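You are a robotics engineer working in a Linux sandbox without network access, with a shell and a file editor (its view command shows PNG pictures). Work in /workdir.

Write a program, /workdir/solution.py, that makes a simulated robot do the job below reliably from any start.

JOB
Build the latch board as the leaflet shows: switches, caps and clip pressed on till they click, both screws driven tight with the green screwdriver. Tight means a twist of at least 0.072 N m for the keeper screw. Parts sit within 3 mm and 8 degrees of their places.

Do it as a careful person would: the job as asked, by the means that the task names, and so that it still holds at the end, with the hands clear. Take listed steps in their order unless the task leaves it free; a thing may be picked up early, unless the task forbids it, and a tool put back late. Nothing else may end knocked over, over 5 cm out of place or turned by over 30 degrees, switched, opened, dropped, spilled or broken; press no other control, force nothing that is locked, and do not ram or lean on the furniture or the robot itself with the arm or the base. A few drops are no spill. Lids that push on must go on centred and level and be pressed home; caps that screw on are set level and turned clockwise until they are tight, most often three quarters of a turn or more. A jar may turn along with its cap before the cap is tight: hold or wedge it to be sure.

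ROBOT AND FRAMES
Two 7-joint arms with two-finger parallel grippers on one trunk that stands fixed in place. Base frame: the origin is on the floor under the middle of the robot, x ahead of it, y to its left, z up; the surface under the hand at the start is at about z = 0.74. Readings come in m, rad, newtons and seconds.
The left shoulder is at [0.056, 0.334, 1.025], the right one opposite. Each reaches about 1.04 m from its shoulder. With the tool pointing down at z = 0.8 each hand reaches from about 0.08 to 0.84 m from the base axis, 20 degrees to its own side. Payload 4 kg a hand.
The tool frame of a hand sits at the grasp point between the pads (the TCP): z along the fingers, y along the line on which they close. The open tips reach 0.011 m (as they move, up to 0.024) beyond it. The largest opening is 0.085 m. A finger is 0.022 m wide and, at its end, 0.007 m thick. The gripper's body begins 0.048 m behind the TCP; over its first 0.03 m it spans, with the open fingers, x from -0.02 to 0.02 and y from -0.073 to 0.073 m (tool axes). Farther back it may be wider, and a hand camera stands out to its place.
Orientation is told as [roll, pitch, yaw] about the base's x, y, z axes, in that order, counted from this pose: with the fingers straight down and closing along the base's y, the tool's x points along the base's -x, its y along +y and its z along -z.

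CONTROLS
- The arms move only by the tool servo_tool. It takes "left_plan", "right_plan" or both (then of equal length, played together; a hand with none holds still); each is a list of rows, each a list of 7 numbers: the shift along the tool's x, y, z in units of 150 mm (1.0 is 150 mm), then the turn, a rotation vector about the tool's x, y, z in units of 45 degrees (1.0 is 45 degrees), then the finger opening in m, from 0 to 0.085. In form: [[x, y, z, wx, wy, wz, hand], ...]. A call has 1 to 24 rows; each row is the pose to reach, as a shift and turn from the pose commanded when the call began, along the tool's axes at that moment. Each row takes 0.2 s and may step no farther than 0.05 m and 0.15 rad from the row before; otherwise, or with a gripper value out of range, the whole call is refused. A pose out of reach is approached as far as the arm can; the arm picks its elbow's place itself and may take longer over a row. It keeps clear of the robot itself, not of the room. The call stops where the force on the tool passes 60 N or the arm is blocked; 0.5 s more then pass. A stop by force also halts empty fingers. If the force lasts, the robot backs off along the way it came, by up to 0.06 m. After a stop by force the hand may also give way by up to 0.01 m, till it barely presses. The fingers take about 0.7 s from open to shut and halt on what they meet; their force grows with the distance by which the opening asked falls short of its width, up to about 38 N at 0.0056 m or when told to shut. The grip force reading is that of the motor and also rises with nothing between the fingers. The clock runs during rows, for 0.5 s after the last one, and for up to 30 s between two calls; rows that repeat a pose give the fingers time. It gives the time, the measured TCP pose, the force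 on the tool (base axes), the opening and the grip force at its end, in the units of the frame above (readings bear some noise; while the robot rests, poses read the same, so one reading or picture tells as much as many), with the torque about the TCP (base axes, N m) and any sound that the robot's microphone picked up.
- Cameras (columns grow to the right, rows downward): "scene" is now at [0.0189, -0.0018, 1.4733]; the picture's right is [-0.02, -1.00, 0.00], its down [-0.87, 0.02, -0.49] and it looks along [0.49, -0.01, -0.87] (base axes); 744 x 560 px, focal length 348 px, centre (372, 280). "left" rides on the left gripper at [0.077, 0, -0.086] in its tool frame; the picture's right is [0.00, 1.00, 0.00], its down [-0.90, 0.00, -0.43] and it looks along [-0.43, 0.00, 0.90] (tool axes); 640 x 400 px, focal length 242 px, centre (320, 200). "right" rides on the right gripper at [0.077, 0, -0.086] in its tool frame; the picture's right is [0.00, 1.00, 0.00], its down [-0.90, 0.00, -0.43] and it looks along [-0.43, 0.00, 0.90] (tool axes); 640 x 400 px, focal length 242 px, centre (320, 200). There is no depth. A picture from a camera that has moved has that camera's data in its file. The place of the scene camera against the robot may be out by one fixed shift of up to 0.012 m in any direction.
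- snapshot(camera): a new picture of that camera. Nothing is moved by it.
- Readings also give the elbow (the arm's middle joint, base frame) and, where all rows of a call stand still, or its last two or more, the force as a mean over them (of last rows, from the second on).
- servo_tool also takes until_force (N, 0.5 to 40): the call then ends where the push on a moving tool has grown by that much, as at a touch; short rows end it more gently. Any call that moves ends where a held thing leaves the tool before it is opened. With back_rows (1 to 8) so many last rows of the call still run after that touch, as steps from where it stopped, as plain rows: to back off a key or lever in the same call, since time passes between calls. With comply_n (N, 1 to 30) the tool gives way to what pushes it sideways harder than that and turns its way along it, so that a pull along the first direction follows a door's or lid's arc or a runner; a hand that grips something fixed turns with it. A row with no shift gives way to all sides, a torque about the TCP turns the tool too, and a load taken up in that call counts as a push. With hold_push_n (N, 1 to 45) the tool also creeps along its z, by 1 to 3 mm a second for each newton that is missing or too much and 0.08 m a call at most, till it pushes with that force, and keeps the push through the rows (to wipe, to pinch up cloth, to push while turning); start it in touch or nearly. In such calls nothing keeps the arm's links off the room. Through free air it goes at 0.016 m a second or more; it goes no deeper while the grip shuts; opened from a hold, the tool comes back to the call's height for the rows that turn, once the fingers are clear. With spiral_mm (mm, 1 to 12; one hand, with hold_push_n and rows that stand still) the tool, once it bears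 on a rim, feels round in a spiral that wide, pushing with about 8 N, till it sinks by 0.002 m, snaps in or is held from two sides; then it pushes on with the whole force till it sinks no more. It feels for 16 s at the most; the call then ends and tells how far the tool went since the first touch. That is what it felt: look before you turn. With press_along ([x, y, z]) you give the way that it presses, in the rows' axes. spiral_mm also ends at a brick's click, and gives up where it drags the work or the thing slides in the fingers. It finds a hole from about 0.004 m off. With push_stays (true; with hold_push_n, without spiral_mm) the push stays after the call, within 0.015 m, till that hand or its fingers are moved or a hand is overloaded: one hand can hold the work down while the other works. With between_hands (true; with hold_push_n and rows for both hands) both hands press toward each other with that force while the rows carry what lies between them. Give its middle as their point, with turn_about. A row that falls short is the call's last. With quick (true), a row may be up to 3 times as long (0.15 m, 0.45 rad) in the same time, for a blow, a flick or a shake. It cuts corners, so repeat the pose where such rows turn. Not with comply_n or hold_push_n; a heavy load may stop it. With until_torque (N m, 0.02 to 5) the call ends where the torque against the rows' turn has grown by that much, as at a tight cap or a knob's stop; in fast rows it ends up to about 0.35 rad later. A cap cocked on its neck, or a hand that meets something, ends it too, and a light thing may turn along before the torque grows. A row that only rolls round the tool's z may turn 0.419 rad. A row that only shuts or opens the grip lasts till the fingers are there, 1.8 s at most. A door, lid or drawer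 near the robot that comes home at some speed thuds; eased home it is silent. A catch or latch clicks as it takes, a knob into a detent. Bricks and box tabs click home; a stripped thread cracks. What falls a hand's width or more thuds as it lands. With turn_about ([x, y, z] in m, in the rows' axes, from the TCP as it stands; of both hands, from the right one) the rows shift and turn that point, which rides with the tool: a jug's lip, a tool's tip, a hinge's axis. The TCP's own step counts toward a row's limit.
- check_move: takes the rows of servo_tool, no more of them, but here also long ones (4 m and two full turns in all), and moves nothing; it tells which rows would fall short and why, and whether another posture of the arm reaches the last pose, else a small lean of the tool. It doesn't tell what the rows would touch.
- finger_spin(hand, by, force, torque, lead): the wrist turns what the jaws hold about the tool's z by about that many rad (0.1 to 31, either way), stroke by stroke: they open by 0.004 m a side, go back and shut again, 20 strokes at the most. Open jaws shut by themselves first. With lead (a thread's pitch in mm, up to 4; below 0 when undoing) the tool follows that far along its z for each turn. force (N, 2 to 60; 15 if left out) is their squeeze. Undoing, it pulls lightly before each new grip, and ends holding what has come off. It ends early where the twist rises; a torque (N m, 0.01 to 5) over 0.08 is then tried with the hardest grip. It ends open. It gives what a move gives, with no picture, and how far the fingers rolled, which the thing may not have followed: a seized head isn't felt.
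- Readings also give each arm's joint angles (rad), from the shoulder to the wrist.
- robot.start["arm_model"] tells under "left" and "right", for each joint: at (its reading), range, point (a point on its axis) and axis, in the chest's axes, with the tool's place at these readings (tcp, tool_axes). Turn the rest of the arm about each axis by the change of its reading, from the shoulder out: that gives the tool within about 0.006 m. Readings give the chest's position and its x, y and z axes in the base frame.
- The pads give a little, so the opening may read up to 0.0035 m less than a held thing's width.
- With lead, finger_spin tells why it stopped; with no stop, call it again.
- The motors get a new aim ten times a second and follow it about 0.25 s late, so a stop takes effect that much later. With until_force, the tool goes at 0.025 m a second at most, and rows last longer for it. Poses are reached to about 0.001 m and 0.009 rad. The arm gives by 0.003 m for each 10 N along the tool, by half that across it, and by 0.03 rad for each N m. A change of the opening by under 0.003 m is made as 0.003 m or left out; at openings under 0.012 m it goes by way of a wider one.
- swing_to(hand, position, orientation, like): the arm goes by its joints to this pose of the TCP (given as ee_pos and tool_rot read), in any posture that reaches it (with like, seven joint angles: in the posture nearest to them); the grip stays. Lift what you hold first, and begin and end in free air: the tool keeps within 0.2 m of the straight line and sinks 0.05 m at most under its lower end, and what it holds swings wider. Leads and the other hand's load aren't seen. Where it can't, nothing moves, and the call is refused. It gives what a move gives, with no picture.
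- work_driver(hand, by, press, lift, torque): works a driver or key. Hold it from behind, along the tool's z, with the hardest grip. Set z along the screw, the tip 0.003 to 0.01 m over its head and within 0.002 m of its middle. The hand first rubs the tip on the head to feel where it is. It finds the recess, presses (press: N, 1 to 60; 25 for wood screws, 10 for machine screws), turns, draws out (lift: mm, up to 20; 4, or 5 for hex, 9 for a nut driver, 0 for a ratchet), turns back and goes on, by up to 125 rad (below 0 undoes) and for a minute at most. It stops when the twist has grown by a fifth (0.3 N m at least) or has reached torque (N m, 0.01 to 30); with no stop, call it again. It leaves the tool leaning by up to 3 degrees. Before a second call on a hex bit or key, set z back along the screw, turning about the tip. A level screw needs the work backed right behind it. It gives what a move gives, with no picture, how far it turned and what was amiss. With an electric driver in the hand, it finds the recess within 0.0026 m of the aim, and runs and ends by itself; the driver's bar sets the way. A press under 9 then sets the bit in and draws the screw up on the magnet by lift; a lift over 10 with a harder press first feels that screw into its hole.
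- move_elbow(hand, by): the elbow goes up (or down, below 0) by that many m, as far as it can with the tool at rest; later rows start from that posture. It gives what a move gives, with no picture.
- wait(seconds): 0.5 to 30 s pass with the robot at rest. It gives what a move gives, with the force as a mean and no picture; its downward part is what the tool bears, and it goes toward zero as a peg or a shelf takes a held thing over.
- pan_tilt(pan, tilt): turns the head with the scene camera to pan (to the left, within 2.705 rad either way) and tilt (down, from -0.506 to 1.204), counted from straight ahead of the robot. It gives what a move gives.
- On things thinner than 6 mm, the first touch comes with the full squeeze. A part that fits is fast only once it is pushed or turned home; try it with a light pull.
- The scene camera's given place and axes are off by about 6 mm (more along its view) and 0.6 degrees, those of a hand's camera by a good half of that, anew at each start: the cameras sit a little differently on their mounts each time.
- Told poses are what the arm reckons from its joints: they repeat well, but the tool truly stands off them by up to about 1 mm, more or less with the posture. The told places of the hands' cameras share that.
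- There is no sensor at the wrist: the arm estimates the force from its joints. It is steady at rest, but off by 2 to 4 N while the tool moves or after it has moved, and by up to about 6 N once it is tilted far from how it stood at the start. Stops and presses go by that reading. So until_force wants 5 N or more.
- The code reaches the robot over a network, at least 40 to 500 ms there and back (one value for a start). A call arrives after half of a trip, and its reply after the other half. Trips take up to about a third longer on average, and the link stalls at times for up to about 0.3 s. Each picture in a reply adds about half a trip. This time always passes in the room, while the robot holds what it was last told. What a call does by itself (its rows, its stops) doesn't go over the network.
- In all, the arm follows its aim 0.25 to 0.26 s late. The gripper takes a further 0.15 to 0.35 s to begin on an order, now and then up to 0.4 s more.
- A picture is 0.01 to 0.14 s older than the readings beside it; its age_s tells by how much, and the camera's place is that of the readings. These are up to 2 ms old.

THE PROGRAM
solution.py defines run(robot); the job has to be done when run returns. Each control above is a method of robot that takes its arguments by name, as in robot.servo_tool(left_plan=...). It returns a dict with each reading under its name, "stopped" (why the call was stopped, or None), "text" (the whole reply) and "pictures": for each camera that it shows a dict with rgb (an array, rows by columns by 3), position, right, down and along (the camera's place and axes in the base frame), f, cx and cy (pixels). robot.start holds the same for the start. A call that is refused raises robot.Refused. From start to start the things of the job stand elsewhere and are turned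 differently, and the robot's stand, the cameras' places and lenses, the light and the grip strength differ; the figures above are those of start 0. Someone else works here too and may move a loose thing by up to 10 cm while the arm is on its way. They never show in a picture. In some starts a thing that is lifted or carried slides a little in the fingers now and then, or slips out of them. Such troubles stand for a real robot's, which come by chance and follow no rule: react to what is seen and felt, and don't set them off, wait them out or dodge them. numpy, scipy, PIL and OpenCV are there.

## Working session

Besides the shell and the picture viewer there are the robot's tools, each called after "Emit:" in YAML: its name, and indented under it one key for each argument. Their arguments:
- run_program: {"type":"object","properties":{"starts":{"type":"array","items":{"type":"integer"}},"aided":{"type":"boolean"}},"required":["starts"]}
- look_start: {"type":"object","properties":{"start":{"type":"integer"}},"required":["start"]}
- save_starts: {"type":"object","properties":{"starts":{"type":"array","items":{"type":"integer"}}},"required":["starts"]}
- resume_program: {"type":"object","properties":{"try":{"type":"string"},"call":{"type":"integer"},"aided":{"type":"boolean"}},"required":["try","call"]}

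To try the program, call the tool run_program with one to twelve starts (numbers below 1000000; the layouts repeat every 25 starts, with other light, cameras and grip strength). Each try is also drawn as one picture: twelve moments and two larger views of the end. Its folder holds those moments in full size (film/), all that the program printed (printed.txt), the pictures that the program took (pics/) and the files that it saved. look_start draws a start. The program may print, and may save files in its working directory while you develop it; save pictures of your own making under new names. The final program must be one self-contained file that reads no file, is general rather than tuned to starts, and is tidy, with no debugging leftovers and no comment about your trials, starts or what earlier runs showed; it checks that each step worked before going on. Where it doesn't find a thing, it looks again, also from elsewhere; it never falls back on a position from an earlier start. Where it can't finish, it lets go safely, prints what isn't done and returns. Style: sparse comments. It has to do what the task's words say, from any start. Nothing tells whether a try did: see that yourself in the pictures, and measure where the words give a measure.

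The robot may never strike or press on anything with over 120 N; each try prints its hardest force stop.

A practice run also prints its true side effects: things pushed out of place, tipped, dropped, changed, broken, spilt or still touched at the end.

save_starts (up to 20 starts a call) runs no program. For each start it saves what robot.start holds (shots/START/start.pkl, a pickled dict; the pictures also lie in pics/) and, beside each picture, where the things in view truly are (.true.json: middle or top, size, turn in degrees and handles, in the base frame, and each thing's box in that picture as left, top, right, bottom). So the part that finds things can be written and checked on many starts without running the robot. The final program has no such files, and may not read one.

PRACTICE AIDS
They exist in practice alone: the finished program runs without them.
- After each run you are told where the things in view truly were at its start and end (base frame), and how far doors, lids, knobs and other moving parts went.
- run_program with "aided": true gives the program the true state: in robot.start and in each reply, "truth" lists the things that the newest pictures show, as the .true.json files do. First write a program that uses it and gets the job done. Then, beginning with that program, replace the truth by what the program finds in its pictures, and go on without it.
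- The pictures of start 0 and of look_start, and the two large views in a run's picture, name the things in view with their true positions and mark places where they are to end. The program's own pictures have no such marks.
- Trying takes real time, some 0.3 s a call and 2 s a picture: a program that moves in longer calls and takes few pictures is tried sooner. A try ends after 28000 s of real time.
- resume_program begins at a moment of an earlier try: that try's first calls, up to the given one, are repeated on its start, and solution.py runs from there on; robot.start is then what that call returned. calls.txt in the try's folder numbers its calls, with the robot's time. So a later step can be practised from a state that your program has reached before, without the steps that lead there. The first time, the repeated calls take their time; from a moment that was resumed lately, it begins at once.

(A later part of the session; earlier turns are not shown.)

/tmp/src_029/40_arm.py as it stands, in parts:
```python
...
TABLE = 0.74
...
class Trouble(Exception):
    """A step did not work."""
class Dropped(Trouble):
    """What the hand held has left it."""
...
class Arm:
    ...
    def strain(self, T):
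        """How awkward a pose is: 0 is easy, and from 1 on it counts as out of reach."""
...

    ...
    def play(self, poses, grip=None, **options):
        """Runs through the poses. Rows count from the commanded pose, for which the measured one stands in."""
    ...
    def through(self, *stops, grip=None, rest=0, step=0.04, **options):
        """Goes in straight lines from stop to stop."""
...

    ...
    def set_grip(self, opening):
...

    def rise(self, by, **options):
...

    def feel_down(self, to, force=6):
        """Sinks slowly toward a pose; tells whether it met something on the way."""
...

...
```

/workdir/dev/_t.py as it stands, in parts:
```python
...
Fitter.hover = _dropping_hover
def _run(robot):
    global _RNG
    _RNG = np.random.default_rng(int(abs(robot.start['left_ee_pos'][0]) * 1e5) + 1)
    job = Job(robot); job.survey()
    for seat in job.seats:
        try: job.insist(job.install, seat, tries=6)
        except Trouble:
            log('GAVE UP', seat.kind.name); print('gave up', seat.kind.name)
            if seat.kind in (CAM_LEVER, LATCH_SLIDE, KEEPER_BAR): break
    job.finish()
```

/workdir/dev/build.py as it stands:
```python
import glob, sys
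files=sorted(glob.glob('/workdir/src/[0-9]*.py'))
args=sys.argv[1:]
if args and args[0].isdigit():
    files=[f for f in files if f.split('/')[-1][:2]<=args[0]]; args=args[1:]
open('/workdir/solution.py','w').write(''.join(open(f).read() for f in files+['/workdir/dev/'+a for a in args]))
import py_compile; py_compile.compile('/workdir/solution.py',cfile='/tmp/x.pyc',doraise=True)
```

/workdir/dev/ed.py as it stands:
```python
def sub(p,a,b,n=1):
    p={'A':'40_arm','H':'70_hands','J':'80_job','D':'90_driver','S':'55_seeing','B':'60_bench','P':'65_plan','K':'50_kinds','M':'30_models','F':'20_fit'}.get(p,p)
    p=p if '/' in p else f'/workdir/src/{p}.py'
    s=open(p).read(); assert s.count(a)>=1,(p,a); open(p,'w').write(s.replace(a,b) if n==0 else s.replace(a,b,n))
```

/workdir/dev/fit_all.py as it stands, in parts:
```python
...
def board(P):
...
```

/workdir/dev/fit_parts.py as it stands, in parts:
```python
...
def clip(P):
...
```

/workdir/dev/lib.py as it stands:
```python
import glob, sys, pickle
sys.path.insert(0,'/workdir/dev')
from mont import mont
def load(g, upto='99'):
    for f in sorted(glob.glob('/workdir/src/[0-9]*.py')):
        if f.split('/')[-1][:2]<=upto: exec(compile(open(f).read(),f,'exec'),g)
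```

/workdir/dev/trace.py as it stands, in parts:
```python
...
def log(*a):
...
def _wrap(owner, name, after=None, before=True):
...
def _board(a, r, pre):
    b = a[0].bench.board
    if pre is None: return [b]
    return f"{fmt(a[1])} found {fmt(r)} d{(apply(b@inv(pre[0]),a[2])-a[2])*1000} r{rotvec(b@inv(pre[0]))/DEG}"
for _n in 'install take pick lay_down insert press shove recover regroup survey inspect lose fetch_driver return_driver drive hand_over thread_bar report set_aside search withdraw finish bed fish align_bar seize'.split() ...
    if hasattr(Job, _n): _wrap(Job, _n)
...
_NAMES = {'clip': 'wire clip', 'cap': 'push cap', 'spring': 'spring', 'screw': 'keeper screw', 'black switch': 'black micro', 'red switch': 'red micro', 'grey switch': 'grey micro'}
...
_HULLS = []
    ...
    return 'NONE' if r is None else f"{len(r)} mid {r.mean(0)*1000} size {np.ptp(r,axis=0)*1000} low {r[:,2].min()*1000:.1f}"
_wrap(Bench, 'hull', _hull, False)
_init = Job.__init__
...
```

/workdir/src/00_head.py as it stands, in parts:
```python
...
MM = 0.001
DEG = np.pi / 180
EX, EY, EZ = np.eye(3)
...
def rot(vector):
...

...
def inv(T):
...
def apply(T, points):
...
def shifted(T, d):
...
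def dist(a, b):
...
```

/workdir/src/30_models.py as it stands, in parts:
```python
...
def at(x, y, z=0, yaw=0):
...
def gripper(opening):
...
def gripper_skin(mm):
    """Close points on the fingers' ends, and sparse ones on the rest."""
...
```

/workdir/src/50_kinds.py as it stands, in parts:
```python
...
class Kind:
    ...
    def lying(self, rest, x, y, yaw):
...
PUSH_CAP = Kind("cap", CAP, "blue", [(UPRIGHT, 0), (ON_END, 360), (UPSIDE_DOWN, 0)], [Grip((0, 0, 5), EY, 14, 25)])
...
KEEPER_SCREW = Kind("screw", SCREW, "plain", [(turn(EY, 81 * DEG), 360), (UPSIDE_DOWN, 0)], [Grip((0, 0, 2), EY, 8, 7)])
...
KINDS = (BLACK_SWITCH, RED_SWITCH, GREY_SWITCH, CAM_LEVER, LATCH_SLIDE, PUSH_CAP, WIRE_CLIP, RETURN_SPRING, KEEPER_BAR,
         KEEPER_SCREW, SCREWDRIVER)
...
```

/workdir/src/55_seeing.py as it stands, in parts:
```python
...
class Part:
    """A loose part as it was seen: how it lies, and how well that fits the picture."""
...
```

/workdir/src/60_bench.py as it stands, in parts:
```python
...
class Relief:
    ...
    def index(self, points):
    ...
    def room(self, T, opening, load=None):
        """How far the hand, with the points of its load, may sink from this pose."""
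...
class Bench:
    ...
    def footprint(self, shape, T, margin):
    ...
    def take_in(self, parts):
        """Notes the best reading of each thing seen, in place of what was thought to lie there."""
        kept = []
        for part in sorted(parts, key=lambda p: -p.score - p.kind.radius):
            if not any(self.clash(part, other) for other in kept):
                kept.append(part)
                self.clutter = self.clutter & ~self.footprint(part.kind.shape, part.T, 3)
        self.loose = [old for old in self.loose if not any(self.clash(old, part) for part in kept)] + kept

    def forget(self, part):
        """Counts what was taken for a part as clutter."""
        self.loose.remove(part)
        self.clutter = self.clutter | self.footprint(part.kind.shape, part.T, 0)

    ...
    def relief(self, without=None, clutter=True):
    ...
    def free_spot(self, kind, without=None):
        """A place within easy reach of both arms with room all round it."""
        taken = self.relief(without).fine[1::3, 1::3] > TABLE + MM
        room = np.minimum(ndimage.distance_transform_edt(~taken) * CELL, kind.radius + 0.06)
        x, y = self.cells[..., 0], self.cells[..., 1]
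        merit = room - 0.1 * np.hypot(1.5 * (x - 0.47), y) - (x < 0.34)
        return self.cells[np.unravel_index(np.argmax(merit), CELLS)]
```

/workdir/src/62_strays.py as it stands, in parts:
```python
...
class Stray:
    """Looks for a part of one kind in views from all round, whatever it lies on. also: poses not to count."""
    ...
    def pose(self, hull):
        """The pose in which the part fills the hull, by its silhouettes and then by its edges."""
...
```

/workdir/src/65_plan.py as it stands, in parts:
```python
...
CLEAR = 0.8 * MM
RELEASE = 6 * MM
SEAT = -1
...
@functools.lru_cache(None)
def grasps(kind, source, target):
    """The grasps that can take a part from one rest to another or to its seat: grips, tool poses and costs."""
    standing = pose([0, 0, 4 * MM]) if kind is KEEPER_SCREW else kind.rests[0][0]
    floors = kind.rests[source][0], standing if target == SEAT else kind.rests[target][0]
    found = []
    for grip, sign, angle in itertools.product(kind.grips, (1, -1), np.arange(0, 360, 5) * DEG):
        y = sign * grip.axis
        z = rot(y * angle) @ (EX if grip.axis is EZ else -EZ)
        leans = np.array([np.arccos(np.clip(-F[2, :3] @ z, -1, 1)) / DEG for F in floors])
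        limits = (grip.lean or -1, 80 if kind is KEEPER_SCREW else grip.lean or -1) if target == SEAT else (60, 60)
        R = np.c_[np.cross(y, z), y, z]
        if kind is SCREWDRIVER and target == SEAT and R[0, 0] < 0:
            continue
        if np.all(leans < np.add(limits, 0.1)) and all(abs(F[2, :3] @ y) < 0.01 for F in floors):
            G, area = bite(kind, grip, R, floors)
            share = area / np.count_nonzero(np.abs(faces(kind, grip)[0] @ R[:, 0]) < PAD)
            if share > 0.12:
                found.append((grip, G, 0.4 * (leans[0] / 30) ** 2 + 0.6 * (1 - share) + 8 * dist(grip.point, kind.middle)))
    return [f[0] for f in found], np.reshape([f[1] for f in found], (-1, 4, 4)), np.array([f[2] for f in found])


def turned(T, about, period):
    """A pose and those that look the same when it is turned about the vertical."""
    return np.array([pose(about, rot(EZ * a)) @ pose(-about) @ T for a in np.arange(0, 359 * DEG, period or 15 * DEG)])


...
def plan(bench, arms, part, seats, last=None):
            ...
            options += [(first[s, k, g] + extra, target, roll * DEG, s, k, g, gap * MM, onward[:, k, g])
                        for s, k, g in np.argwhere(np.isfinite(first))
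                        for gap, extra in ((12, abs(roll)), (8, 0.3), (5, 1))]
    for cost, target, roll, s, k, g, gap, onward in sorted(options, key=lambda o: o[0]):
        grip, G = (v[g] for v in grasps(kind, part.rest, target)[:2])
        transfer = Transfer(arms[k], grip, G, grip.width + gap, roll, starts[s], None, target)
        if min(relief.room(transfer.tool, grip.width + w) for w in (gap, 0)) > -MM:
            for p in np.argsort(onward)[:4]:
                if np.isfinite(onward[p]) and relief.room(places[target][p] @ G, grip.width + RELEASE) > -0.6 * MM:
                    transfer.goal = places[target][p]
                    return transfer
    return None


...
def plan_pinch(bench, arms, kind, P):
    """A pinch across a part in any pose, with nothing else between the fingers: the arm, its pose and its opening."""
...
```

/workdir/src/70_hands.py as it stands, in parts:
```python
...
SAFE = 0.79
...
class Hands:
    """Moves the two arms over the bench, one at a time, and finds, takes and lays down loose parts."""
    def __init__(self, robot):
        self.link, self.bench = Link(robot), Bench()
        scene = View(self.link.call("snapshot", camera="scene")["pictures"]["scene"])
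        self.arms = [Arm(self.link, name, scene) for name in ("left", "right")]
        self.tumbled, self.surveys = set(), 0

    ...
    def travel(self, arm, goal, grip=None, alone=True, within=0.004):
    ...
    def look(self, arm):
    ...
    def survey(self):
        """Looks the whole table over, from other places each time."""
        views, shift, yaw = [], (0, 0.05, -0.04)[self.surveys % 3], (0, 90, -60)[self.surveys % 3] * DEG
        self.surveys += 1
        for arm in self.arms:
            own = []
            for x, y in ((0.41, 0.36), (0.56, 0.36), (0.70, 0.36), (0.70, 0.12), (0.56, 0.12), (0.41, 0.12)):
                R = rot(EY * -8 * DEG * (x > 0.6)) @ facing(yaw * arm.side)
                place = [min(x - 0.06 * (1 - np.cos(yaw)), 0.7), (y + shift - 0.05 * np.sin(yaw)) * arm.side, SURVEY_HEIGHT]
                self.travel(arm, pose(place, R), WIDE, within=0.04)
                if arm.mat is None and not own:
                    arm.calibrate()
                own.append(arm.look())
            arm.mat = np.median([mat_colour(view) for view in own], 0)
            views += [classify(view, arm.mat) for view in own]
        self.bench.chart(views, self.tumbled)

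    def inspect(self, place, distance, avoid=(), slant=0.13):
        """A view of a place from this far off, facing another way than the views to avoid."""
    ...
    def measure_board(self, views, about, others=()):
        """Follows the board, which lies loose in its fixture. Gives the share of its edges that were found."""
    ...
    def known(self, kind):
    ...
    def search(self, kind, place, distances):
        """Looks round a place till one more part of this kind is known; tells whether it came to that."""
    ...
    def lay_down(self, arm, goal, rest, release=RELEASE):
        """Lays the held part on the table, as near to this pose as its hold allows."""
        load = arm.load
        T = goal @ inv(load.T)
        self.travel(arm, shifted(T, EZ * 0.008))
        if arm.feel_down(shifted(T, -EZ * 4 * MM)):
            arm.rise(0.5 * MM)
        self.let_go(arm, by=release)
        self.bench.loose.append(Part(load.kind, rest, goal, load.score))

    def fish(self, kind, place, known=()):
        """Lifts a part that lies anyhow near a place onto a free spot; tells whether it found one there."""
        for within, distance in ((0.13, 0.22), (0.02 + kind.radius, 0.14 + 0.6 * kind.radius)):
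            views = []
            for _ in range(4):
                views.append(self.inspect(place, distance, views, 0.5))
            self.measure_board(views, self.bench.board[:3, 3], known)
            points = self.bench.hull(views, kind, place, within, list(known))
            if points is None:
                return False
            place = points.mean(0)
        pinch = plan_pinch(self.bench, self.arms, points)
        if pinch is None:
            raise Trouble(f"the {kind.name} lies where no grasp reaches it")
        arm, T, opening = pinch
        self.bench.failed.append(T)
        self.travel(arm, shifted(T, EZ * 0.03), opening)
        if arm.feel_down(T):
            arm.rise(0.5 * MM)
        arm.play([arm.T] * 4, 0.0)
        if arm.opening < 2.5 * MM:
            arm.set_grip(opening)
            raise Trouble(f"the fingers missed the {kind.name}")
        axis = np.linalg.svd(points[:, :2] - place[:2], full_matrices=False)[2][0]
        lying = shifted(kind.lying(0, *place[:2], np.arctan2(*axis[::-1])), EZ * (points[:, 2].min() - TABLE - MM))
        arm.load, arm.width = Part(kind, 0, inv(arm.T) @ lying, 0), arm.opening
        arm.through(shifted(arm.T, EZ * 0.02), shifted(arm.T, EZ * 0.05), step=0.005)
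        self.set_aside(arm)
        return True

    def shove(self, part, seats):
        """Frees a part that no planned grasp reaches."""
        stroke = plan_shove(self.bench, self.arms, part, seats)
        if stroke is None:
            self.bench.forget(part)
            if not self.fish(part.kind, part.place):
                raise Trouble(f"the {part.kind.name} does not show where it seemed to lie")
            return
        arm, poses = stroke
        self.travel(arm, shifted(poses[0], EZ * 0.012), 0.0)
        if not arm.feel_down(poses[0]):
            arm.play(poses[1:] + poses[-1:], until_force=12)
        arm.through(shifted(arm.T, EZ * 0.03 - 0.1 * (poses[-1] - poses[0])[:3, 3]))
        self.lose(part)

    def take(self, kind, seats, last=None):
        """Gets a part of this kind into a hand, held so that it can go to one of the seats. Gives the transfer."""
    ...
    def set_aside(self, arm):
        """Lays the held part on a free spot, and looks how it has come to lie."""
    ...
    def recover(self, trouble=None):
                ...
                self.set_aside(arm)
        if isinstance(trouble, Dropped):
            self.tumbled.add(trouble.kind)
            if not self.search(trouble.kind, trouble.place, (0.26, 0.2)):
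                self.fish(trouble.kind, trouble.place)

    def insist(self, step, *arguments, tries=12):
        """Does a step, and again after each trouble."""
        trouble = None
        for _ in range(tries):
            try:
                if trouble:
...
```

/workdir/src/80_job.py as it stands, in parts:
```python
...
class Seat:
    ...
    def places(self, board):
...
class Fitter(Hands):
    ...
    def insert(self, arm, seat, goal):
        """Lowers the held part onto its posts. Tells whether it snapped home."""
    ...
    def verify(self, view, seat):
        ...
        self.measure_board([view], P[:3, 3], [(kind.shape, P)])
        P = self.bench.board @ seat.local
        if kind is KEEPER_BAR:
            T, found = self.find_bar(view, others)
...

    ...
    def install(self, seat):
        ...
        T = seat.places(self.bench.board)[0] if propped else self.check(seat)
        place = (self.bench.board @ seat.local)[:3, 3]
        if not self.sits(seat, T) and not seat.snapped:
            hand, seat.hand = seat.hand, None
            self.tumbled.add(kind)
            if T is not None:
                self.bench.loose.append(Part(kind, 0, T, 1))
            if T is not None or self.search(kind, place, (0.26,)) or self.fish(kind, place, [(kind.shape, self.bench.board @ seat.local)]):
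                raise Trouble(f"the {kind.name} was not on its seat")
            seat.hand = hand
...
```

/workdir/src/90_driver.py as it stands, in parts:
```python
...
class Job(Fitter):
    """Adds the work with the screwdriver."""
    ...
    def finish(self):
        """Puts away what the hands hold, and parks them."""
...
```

```bash
cd /workdir; cat > /tmp/e.py <<'EOF'
import sys; sys.path.insert(0,'/workdir/dev')
from ed import sub
s=open('/workdir/src/70_hands.py').read()
a=s.index('    def fish('); b=s.index('    def shove(')
s=s[:a]+'''    def fish(self, kind, place, also=()):
        """Lifts a part that lies anyhow near a place onto a free spot; tells whether it found one there."""
        for within, distance in ((0.13, 0.22), (0.02 + kind.radius, 0.14 + 0.6 * kind.radius)):
            views = []
            for _ in range(4):
                views.append(self.inspect(place, distance, views, 0.5))
            self.measure_board(views, self.bench.board[:3, 3], [(kind.shape, T) for T in also])
            stray = Stray(self.bench, kind, views, also)
            hull = stray.hull(place, within)
            if hull is None:
                return False
            place = hull.mean(0)
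        P = stray.pose(hull)
        pinch = plan_pinch(self.bench, self.arms, kind, P)
        if pinch is None:
            raise Trouble(f"the {kind.name} lies where no grasp reaches it")
        arm, T, opening = pinch
        self.bench.failed.append(T)
        self.travel(arm, shifted(T, EZ * 0.03), opening)
        if arm.feel_down(T):
            arm.rise(0.5 * MM)
        arm.play([arm.T] * 4, 0.0)
        if arm.opening < 2.5 * MM:
            arm.set_grip(opening)
            raise Trouble(f"the fingers missed the {kind.name}")
        self.bench.sweep(kind.shape, P)
        flat = kind.lying(0, *apply(P, kind.middle)[:2], np.arctan2(P[1, 0], P[0, 0]))
        flat = shifted(flat, EZ * (apply(P, kind.shape.corners)[:, 2].min() - TABLE - MM))
        arm.load, arm.width = Part(kind, 0, inv(arm.T) @ flat, 0), arm.opening
        arm.through(shifted(arm.T, EZ * 0.02), shifted(arm.T, EZ * 0.05), step=0.005)
        self.set_aside(arm)
        return True

    def retrieve(self, kind, place, also=(), tries=4):
        """Gets a part that went astray near a place back onto the table; tells whether it was found."""
        self.tumbled.add(kind)
        self.pending = functools.partial(self.retrieve, kind, place, also, tries - 1) if tries > 1 else None
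        found = self.search(kind, place, (0.26, 0.2)) or self.fish(kind, place, also)
        self.pending = None
        return found

'''+s[b:]
open('/workdir/src/70_hands.py','w').write(s)
sub('H','self.tumbled, self.surveys = set(), 0','self.tumbled, self.surveys, self.pending = set(), 0, None')
sub('H','''        for arm in self.arms:
            if arm.T[2, 3] < SAFE:
                arm.rise(0.03)
            if arm.load and not arm.wields:
                self.set_aside(arm)
        if isinstance(trouble, Dropped):
            self.tumbled.add(trouble.kind)
            if not self.search(trouble.kind, trouble.place, (0.26, 0.2)):
                self.fish(trouble.kind, trouble.place)
''','''        if isinstance(trouble, Dropped):
            self.pending = functools.partial(self.retrieve, trouble.kind, trouble.place)
        for arm in self.arms:
            if arm.T[2, 3] < SAFE:
                arm.rise(0.03)
            if arm.load and not arm.wields:
                self.set_aside(arm)
        if self.pending:
            self.pending()
''')
sub('H','''        T = goal @ inv(load.T)
        self.travel(arm, shifted(T, EZ * 0.008))''','''        T = above_table(goal @ inv(load.T), arm.opening)
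        self.travel(arm, shifted(T, EZ * 0.008))''')
sub('B','''                self.clutter = self.clutter & ~self.footprint(part.kind.shape, part.T, 3)
''','''                self.sweep(part.kind.shape, part.T)
''')
sub('B','''    def forget(self, part):''','''    def sweep(self, shape, T):
        self.clutter = self.clutter & ~self.footprint(shape, T, 3)

    def forget(self, part):''')
sub('B','''        merit = room - 0.1 * np.hypot(1.5 * (x - 0.47), y) - (x < 0.34)''','''        beyond = np.maximum(np.hypot(x - 0.056, np.abs(y) + 0.334) - 0.69, 0)
        merit = room - 0.1 * np.hypot(1.5 * (x - 0.47), y) - 2 * beyond - (x < 0.34)''')
sub('J','''            self.tumbled.add(kind)
            if T is not None:
                self.bench.loose.append(Part(kind, 0, T, 1))
            if T is not None or self.search(kind, place, (0.26,)) or self.fish(kind, place, [(kind.shape, self.bench.board @ seat.local)]):
''','''            self.tumbled.add(kind)
            if T is not None:
                self.bench.loose.append(Part(kind, 0, T, 1))
            if T is not None or self.retrieve(kind, P[:3, 3], [P]):
''')
sub('J','''        place = (self.bench.board @ seat.local)[:3, 3]
        if not self.sits''','''        P = self.bench.board @ seat.local
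        if not self.sits''')
sub('P','''def grasps(kind, source, target):
    """The grasps that can take a part from one rest to another or to its seat: grips, tool poses and costs."""
    standing = pose([0, 0, 4 * MM]) if kind is KEEPER_SCREW else kind.rests[0][0]
    floors = kind.rests[source][0], standing if target == SEAT else kind.rests[target][0]
''','''def grasps(kind, source, target, drop=0):
    """The grasps that can take a part from one rest to another or to its seat: grips, tool poses and costs.

    drop: how many mm above its new rest the part is let go, where the fingers can't get lower.
    """
    standing = pose([0, 0, 4 * MM]) if kind is KEEPER_SCREW else kind.rests[0][0]
    floors = kind.rests[source][0], standing if target == SEAT else at(0, 0, drop) @ kind.rests[target][0]
''')
sub('P','''                found.append((grip, G, 0.4 * (leans[0] / 30) ** 2 + 0.6 * (1 - share) + 8 * dist(grip.point, kind.middle)))
''','''                cost = 0.4 * (leans[0] / 30) ** 2 + 0.6 * (1 - share) + 8 * dist(grip.point, kind.middle) + drop / 4
                found.append((grip, G, cost))
    if not found and target not in (source, SEAT) and drop < 14:
        return grasps(kind, source, target, drop + 2)
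''')
sub('P','''def turned(T, about, period):''','''def above_table(T, opening):
    return shifted(T, EZ * max(TABLE + CLEAR - apply(T, gripper(opening).corners)[:, 2].min(), 0))


def turned(T, about, period):''')
sub('P','''                if np.isfinite(onward[p]) and relief.room(places[target][p] @ G, grip.width + RELEASE) > -0.6 * MM:''','''                T = above_table(places[target][p] @ G, grip.width)
                if np.isfinite(onward[p]) and relief.room(T, grip.width + RELEASE) > -0.6 * MM:''')
sub('/workdir/dev/trace.py','''    b = a[0]
    _HULLS.append(dict(views=[v.n for v in a[1]], kind=a[2].name, place=a[3], within=a[4], known=[T for _, T in a[5]],''','''    b = a[0].bench
    _HULLS.append(dict(views=[v.n for v in a[0].views], kind=a[0].kind.name, place=a[1], within=a[2], known=a[0]._also,''')
sub('/workdir/dev/trace.py',"""_wrap(Bench, 'hull', _hull, False)""","""_wrap(Stray, 'hull', _hull, False)
_sinit = Stray.__init__
def _traced_sinit(self, bench, kind, views, also=()): self._also = list(also); _sinit(self, bench, kind, views, also)
Stray.__init__ = _traced_sinit
def _spose(a, r, pre):
    if pre is None: return [0]
    k = a[0].kind; m = apply(r, k.middle); n = _NAMES.get(k.name, k.name)
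    tr = [t for t in _JOB[0].link.readings.get('truth') or [] if n in t['name'] and 'centre' in t and dist(t['centre'], m) < 0.06]
    return f"{m*1000} tilt {np.arccos(np.clip(r[2,2],-1,1))/DEG:.0f} " + ' '.join(f"err {(m-t['centre'])*1000} true tilt {t.get('tilt')}" for t in tr)
_wrap(Stray, 'pose', _spose, False)""")
sub('/workdir/dev/trace.py',"bed fish align_bar","bed fish retrieve align_bar")
EOF
python /tmp/e.py; python dev/build.py; cat > /tmp/t.py <<'EOF'
import sys,time; sys.path.insert(0,'/workdir/dev')
from lib import load; load(globals())
for k in KINDS[2:]:
    t=time.time(); out=[]
    for a in range(len(k.rests)):
        for b in range(len(k.rests)):
            if a!=b:
                g,G,c=grasps(k,a,b)
                if len(g):
                    T=k.lying(b,0,0,0)@G[np.argmin(c)]
                    out.append(f"{a}>{b}:{len(g)} c{c.min():.1f} drop{(above_table(T,g[np.argmin(c)].width)-T)[2,3]*1000:.0f}")
    print(k.name,out,'%.1fs'%(time.time()-t))
EOF
OMP_NUM_THREADS=1 python /tmp/t.py
```

```text
grey switch ['0>3:14 c0.8 drop23', '1>3:14 c0.8 drop0', '2>3:14 c0.7 drop25', '3>0:14 c0.9 drop0', '3>1:14 c0.9 drop28', '3>2:14 c0.8 drop0'] 0.8s
cam lever ['0>2:4 c2.4 drop2', '1>2:4 c2.4 drop2', '2>0:4 c1.4 drop2', '2>1:4 c1.4 drop30'] 0.5s
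latch slide [] 1.2s
cap ['0>1:2 c2.6 drop2', '1>0:2 c2.6 drop2', '1>2:2 c2.6 drop2', '2>1:2 c2.6 drop2'] 0.2s
clip ['0>1:14 c0.8 drop28', '0>2:14 c0.9 drop28', '1>0:14 c0.8 drop0', '1>3:14 c0.8 drop28', '2>0:14 c0.8 drop0', '2>3:14 c0.7 drop28', '3>1:14 c0.8 drop28', '3>2:14 c0.7 drop0'] 0.5s
spring [] 0.0s
keeper bar [] 0.6s
screw ['0>1:2 c4.6 drop10'] 0.1s
screwdriver [] 0.0s
```

```bash
cd /workdir; cat > /tmp/e.py <<'EOF'
import sys; sys.path.insert(0,'/workdir/dev')
from ed import sub
sub('P','''    return shifted(T, EZ * max(TABLE + CLEAR - apply(T, gripper(opening).corners)[:, 2].min(), 0))''','''    """The tool's pose, raised if the fingertips would be in the table."""
    return shifted(T, EZ * max(TABLE + CLEAR - apply(T, gripper_skin(round(opening / MM))[0])[:, 2].min(), 0))''')
sub('P','''            if share > 0.12:
''','''            if share > 0.12 and (target == SEAT or all(apply(F @ G, gripper(0).solids[3].corners)[:, 2].min() > 3 * MM for F in floors)):
''')
EOF
python /tmp/e.py; python dev/build.py; OMP_NUM_THREADS=1 python /tmp/t.py
```

```text
grey switch ['0>3:8 c0.8 drop0', '1>3:8 c0.8 drop0', '2>3:8 c0.7 drop0', '3>0:8 c0.9 drop0', '3>1:8 c0.9 drop0', '3>2:8 c0.8 drop0'] 0.8s
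cam lever ['0>2:2 c2.4 drop2', '1>2:2 c2.4 drop2', '2>0:2 c1.4 drop2', '2>1:2 c1.4 drop2'] 0.5s
latch slide [] 1.2s
cap ['0>1:1 c2.6 drop2', '1>0:1 c2.6 drop2', '1>2:1 c2.6 drop2', '2>1:1 c2.6 drop2'] 0.2s
clip ['0>1:8 c0.8 drop0', '0>2:8 c0.9 drop0', '1>0:8 c0.8 drop0', '1>3:8 c0.8 drop0', '2>0:8 c0.8 drop0', '2>3:8 c0.7 drop0', '3>1:8 c0.8 drop0', '3>2:8 c0.7 drop0'] 0.5s
spring [] 0.0s
keeper bar [] 0.6s
screw ['0>1:1 c4.6 drop10'] 0.1s
screwdriver [] 0.0s
```

```bash
cd /workdir; cat > /tmp/e.py <<'EOF'
import sys; sys.path.insert(0,'/workdir/dev')
from ed import sub
sub('P','''            if share > 0.12 and (target == SEAT or all(apply(F @ G, gripper(0).solids[3].corners)[:, 2].min() > 3 * MM for F in floors)):
''','''            camera = min(apply(F @ G, gripper(0).solids[3].corners)[:, 2].min() for F in floors)
            if share > (0.25 if drop else 0.12) and (target == SEAT or camera > 3 * MM):
''')
EOF
python /tmp/e.py; python dev/build.py; OMP_NUM_THREADS=1 python /tmp/t.py
cat > dev/r4.py <<'EOF'


def _drop(job, arm):
    kind = arm.load.kind
    p = apply(job.bench.board, np.array([_RNG.uniform(-125, 125), _RNG.uniform(-110, 45), 0]) * MM)
    if kind.radius > 0.05: p = apply(job.bench.board, np.array([_RNG.uniform(-60, 60), _RNG.uniform(-75, 25), 0]) * MM)
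    P = _SEAT.places(job.bench.board)
    best = None
    for Q in P:
        for yaw in (_RNG.uniform(-50, 50), 0):
            T = pose(np.r_[p[:2], 0.795 + 0.012 * (kind is KEEPER_SCREW)], rot(EZ * yaw * DEG) @ Q[:3, :3]) @ inv(arm.load.T)
            if best is None or arm.strain(T) < arm.strain(best) - 0.3: best = T
    if arm.strain(best) < 0.95: job.travel(arm, best)
    load, arm.load = arm.load, None
    arm.set_grip(arm.opening + 0.008); arm.play([arm.T] * 3); arm.look()
    n = _NAMES.get(load.kind.name, load.kind.name); q = apply(arm.T @ load.T, load.kind.middle)
    log('DROPPED', load.kind.name, apply(inv(job.bench.board), q) * 1000, [(t['name'], apply(inv(job.bench.board), t['centre']) * 1000, t.get('tilt')) for t in job.link.readings['truth'] if n in t['name'] and 'centre' in t and dist(t['centre'], q) < 0.15])
    raise Dropped(load.kind, q)
def _run(robot):
    global _RNG, _SEAT
    _RNG = np.random.default_rng(int(abs(robot.start['left_ee_pos'][0]) * 1e5) + 1)
    job = Job(robot); job.survey()
    for k, n in ((6, 5), (10, 2), (11, 2), (13, 2), (3, 2)):
        _SEAT = seat = job.seats[k]; left = [n]
        def step():
            if seat.kind is PUSH_CAP and left[0] < n:
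                c = sorted(job.known(PUSH_CAP), key=lambda p: -job.bench.loose.index(p))
                hide = c[1:]
            tr = job.take(seat.kind, seat.places(job.bench.board)); tr.arm.look()
            if left[0]:
                left[0] -= 1; _drop(job, tr.arm)
            job.set_aside(tr.arm)
        try: job.insist(step, tries=n + 6)
        except Trouble:
            log('GAVE UP', seat.kind.name); print('gave up', seat.kind.name)
    job.finish()
EOF
python - <<'EOF'
s=open('/workdir/dev/r4.py').read()
a=s.index("            if seat.kind is PUSH_CAP and left"); b=s.index("            tr = job.take")
s=s[:a]+s[b:]
s=s.replace("def _run(robot):","""_find = Hands.find
def _find_last(self, kind, near):
    parts = _find(self, kind, near)
    return sorted(parts, key=lambda p: -self.bench.loose.index(p))[:1] if kind in self.tumbled else parts
Job.find = _find_last
_wrap(Job, 'find', before=False)
def _run(robot):""")
open('/workdir/dev/r4.py','w').write(s)
EOF
cat dev/trace.py dev/r4.py > dev/_t.py; python dev/build.py _t.py
```

```text
grey switch ['0>3:8 c0.8 drop0', '1>3:8 c0.8 drop0', '2>3:8 c0.7 drop0', '3>0:8 c0.9 drop0', '3>1:8 c0.9 drop0', '3>2:8 c0.8 drop0'] 0.8s
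cam lever ['0>2:1 c2.6 drop2', '1>2:1 c2.6 drop2', '2>0:3 c1.8 drop4', '2>1:3 c1.8 drop4'] 0.6s
latch slide [] 1.3s
cap ['0>1:2 c2.8 drop4', '1>0:2 c2.8 drop4', '1>2:2 c2.8 drop4', '2>1:2 c2.8 drop4'] 0.2s
clip ['0>1:8 c0.8 drop0', '0>2:8 c0.9 drop0', '1>0:8 c0.8 drop0', '1>3:8 c0.8 drop0', '2>0:8 c0.8 drop0', '2>3:8 c0.7 drop0', '3>1:8 c0.8 drop0', '3>2:8 c0.7 drop0'] 0.5s
spring [] 0.0s
keeper bar [] 0.6s
screw ['0>1:2 c4.7 drop12'] 0.2s
screwdriver [] 0.0s
```

Emit:
run_program:
  starts: [76]
  aided: true

```text
start 76: the program ran to its end; ended at 2601 s after 1216 calls; force stops 0; side effects: none; picture: runs/033_start76/film.png
truly, at the start (base frame, m): cam lever middle [0.562, 0.176, 0.744], turned 80.0 degrees; cam lever middle [0.64, 0.053, 0.744], turned -19.0 degrees; latch slide middle [0.514, 0.029, 0.744], turned -158.0 degrees; return spring middle [0.647, -0.424, 0.745], turned 148.0 degrees; keeper bar middle [0.765, -0.359, 0.744], turned -68.0 degrees; black microswitch middle [0.777, 0.029, 0.745], turned -101.0 degrees; red microswitch middle [0.512, -0.097, 0.745], turned -133.0 degrees; grey microswitch middle [0.429, 0.17, 0.745], turned -59.0 degrees; push cap middle [0.687, 0.068, 0.745], turned 89.0 degrees; push cap middle [0.753, -0.138, 0.745], turned 103.0 degrees; push cap middle [0.783, -0.089, 0.745], turned 148.0 degrees; push cap middle [0.552, -0.327, 0.745], turned -173.0 degrees; wire clip middle [0.734, 0.085, 0.747], turned -88.0 degrees; keeper screw middle [0.717, -0.385, 0.743], turned -101.0 degrees; keeper screw middle [0.618, 0.003, 0.747], turned 83.0 degrees; green screwdriver middle [0.476, -0.252, 0.755], turned 96.0 degrees
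truly, at the end (base frame, m): cam lever middle [0.364, -0.005, 0.744], turned 75.0 degrees; cam lever middle [0.567, -0.021, 0.744], turned -80.0 degrees; latch slide middle [0.514, 0.029, 0.744], turned -158.0 degrees; return spring middle [0.406, 0.077, 0.745], turned 135.0 degrees; keeper bar middle [0.765, -0.359, 0.744], turned -68.0 degrees; black microswitch middle [0.777, 0.029, 0.745], turned -101.0 degrees; red microswitch middle [0.512, -0.096, 0.745], turned -135.0 degrees; grey microswitch middle [0.429, 0.17, 0.745], turned -59.0 degrees; push cap middle [0.295, -0.191, 0.747], turned -168.0 degrees; push cap middle [0.484, 0.094, 0.745], turned 164.0 degrees; push cap middle [0.783, -0.089, 0.745], turned 148.0 degrees; push cap middle [0.43, -0.075, 0.745], turned -66.0 degrees; wire clip middle [0.604, -0.318, 0.763], turned 34.0 degrees; keeper screw middle [0.534, 0.006, 0.743], turned -97.0 degrees; keeper screw middle [0.618, 0.003, 0.747], turned 83.0 degrees; seven keycap middle [0.545, 0.4, 0.746], turned -101.0 degrees
trouble: the cap slipped out
trouble: the cap slipped out
trouble: the cap could not be taken
trouble: the cap could not be taken
trouble: the cap slipped out
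trouble: the fingers did not close on the cap as they should
trouble: the cap slipped out
trouble: the cap slipped out
trouble: the cap slipped out
trouble: the clip slipped out
trouble: the clip slipped out
trouble: the fingers met something beside the clip
trouble: the fingers met something beside the clip
trouble: the fingers met something beside the clip
trouble: the fingers met something beside the clip
trouble: the fingers met something beside the clip
trouble: the fingers met something beside the clip
gave up clip
trouble: the spring slipped out
trouble: the spring slipped out
trouble: the spring slipped out
trouble: the spring slipped out
trouble: the screw slipped out
trouble: the screw slipped out
trouble: the cam lever slipped out
trouble: the cam lever slipped out
trouble: the cam lever slipped out
```

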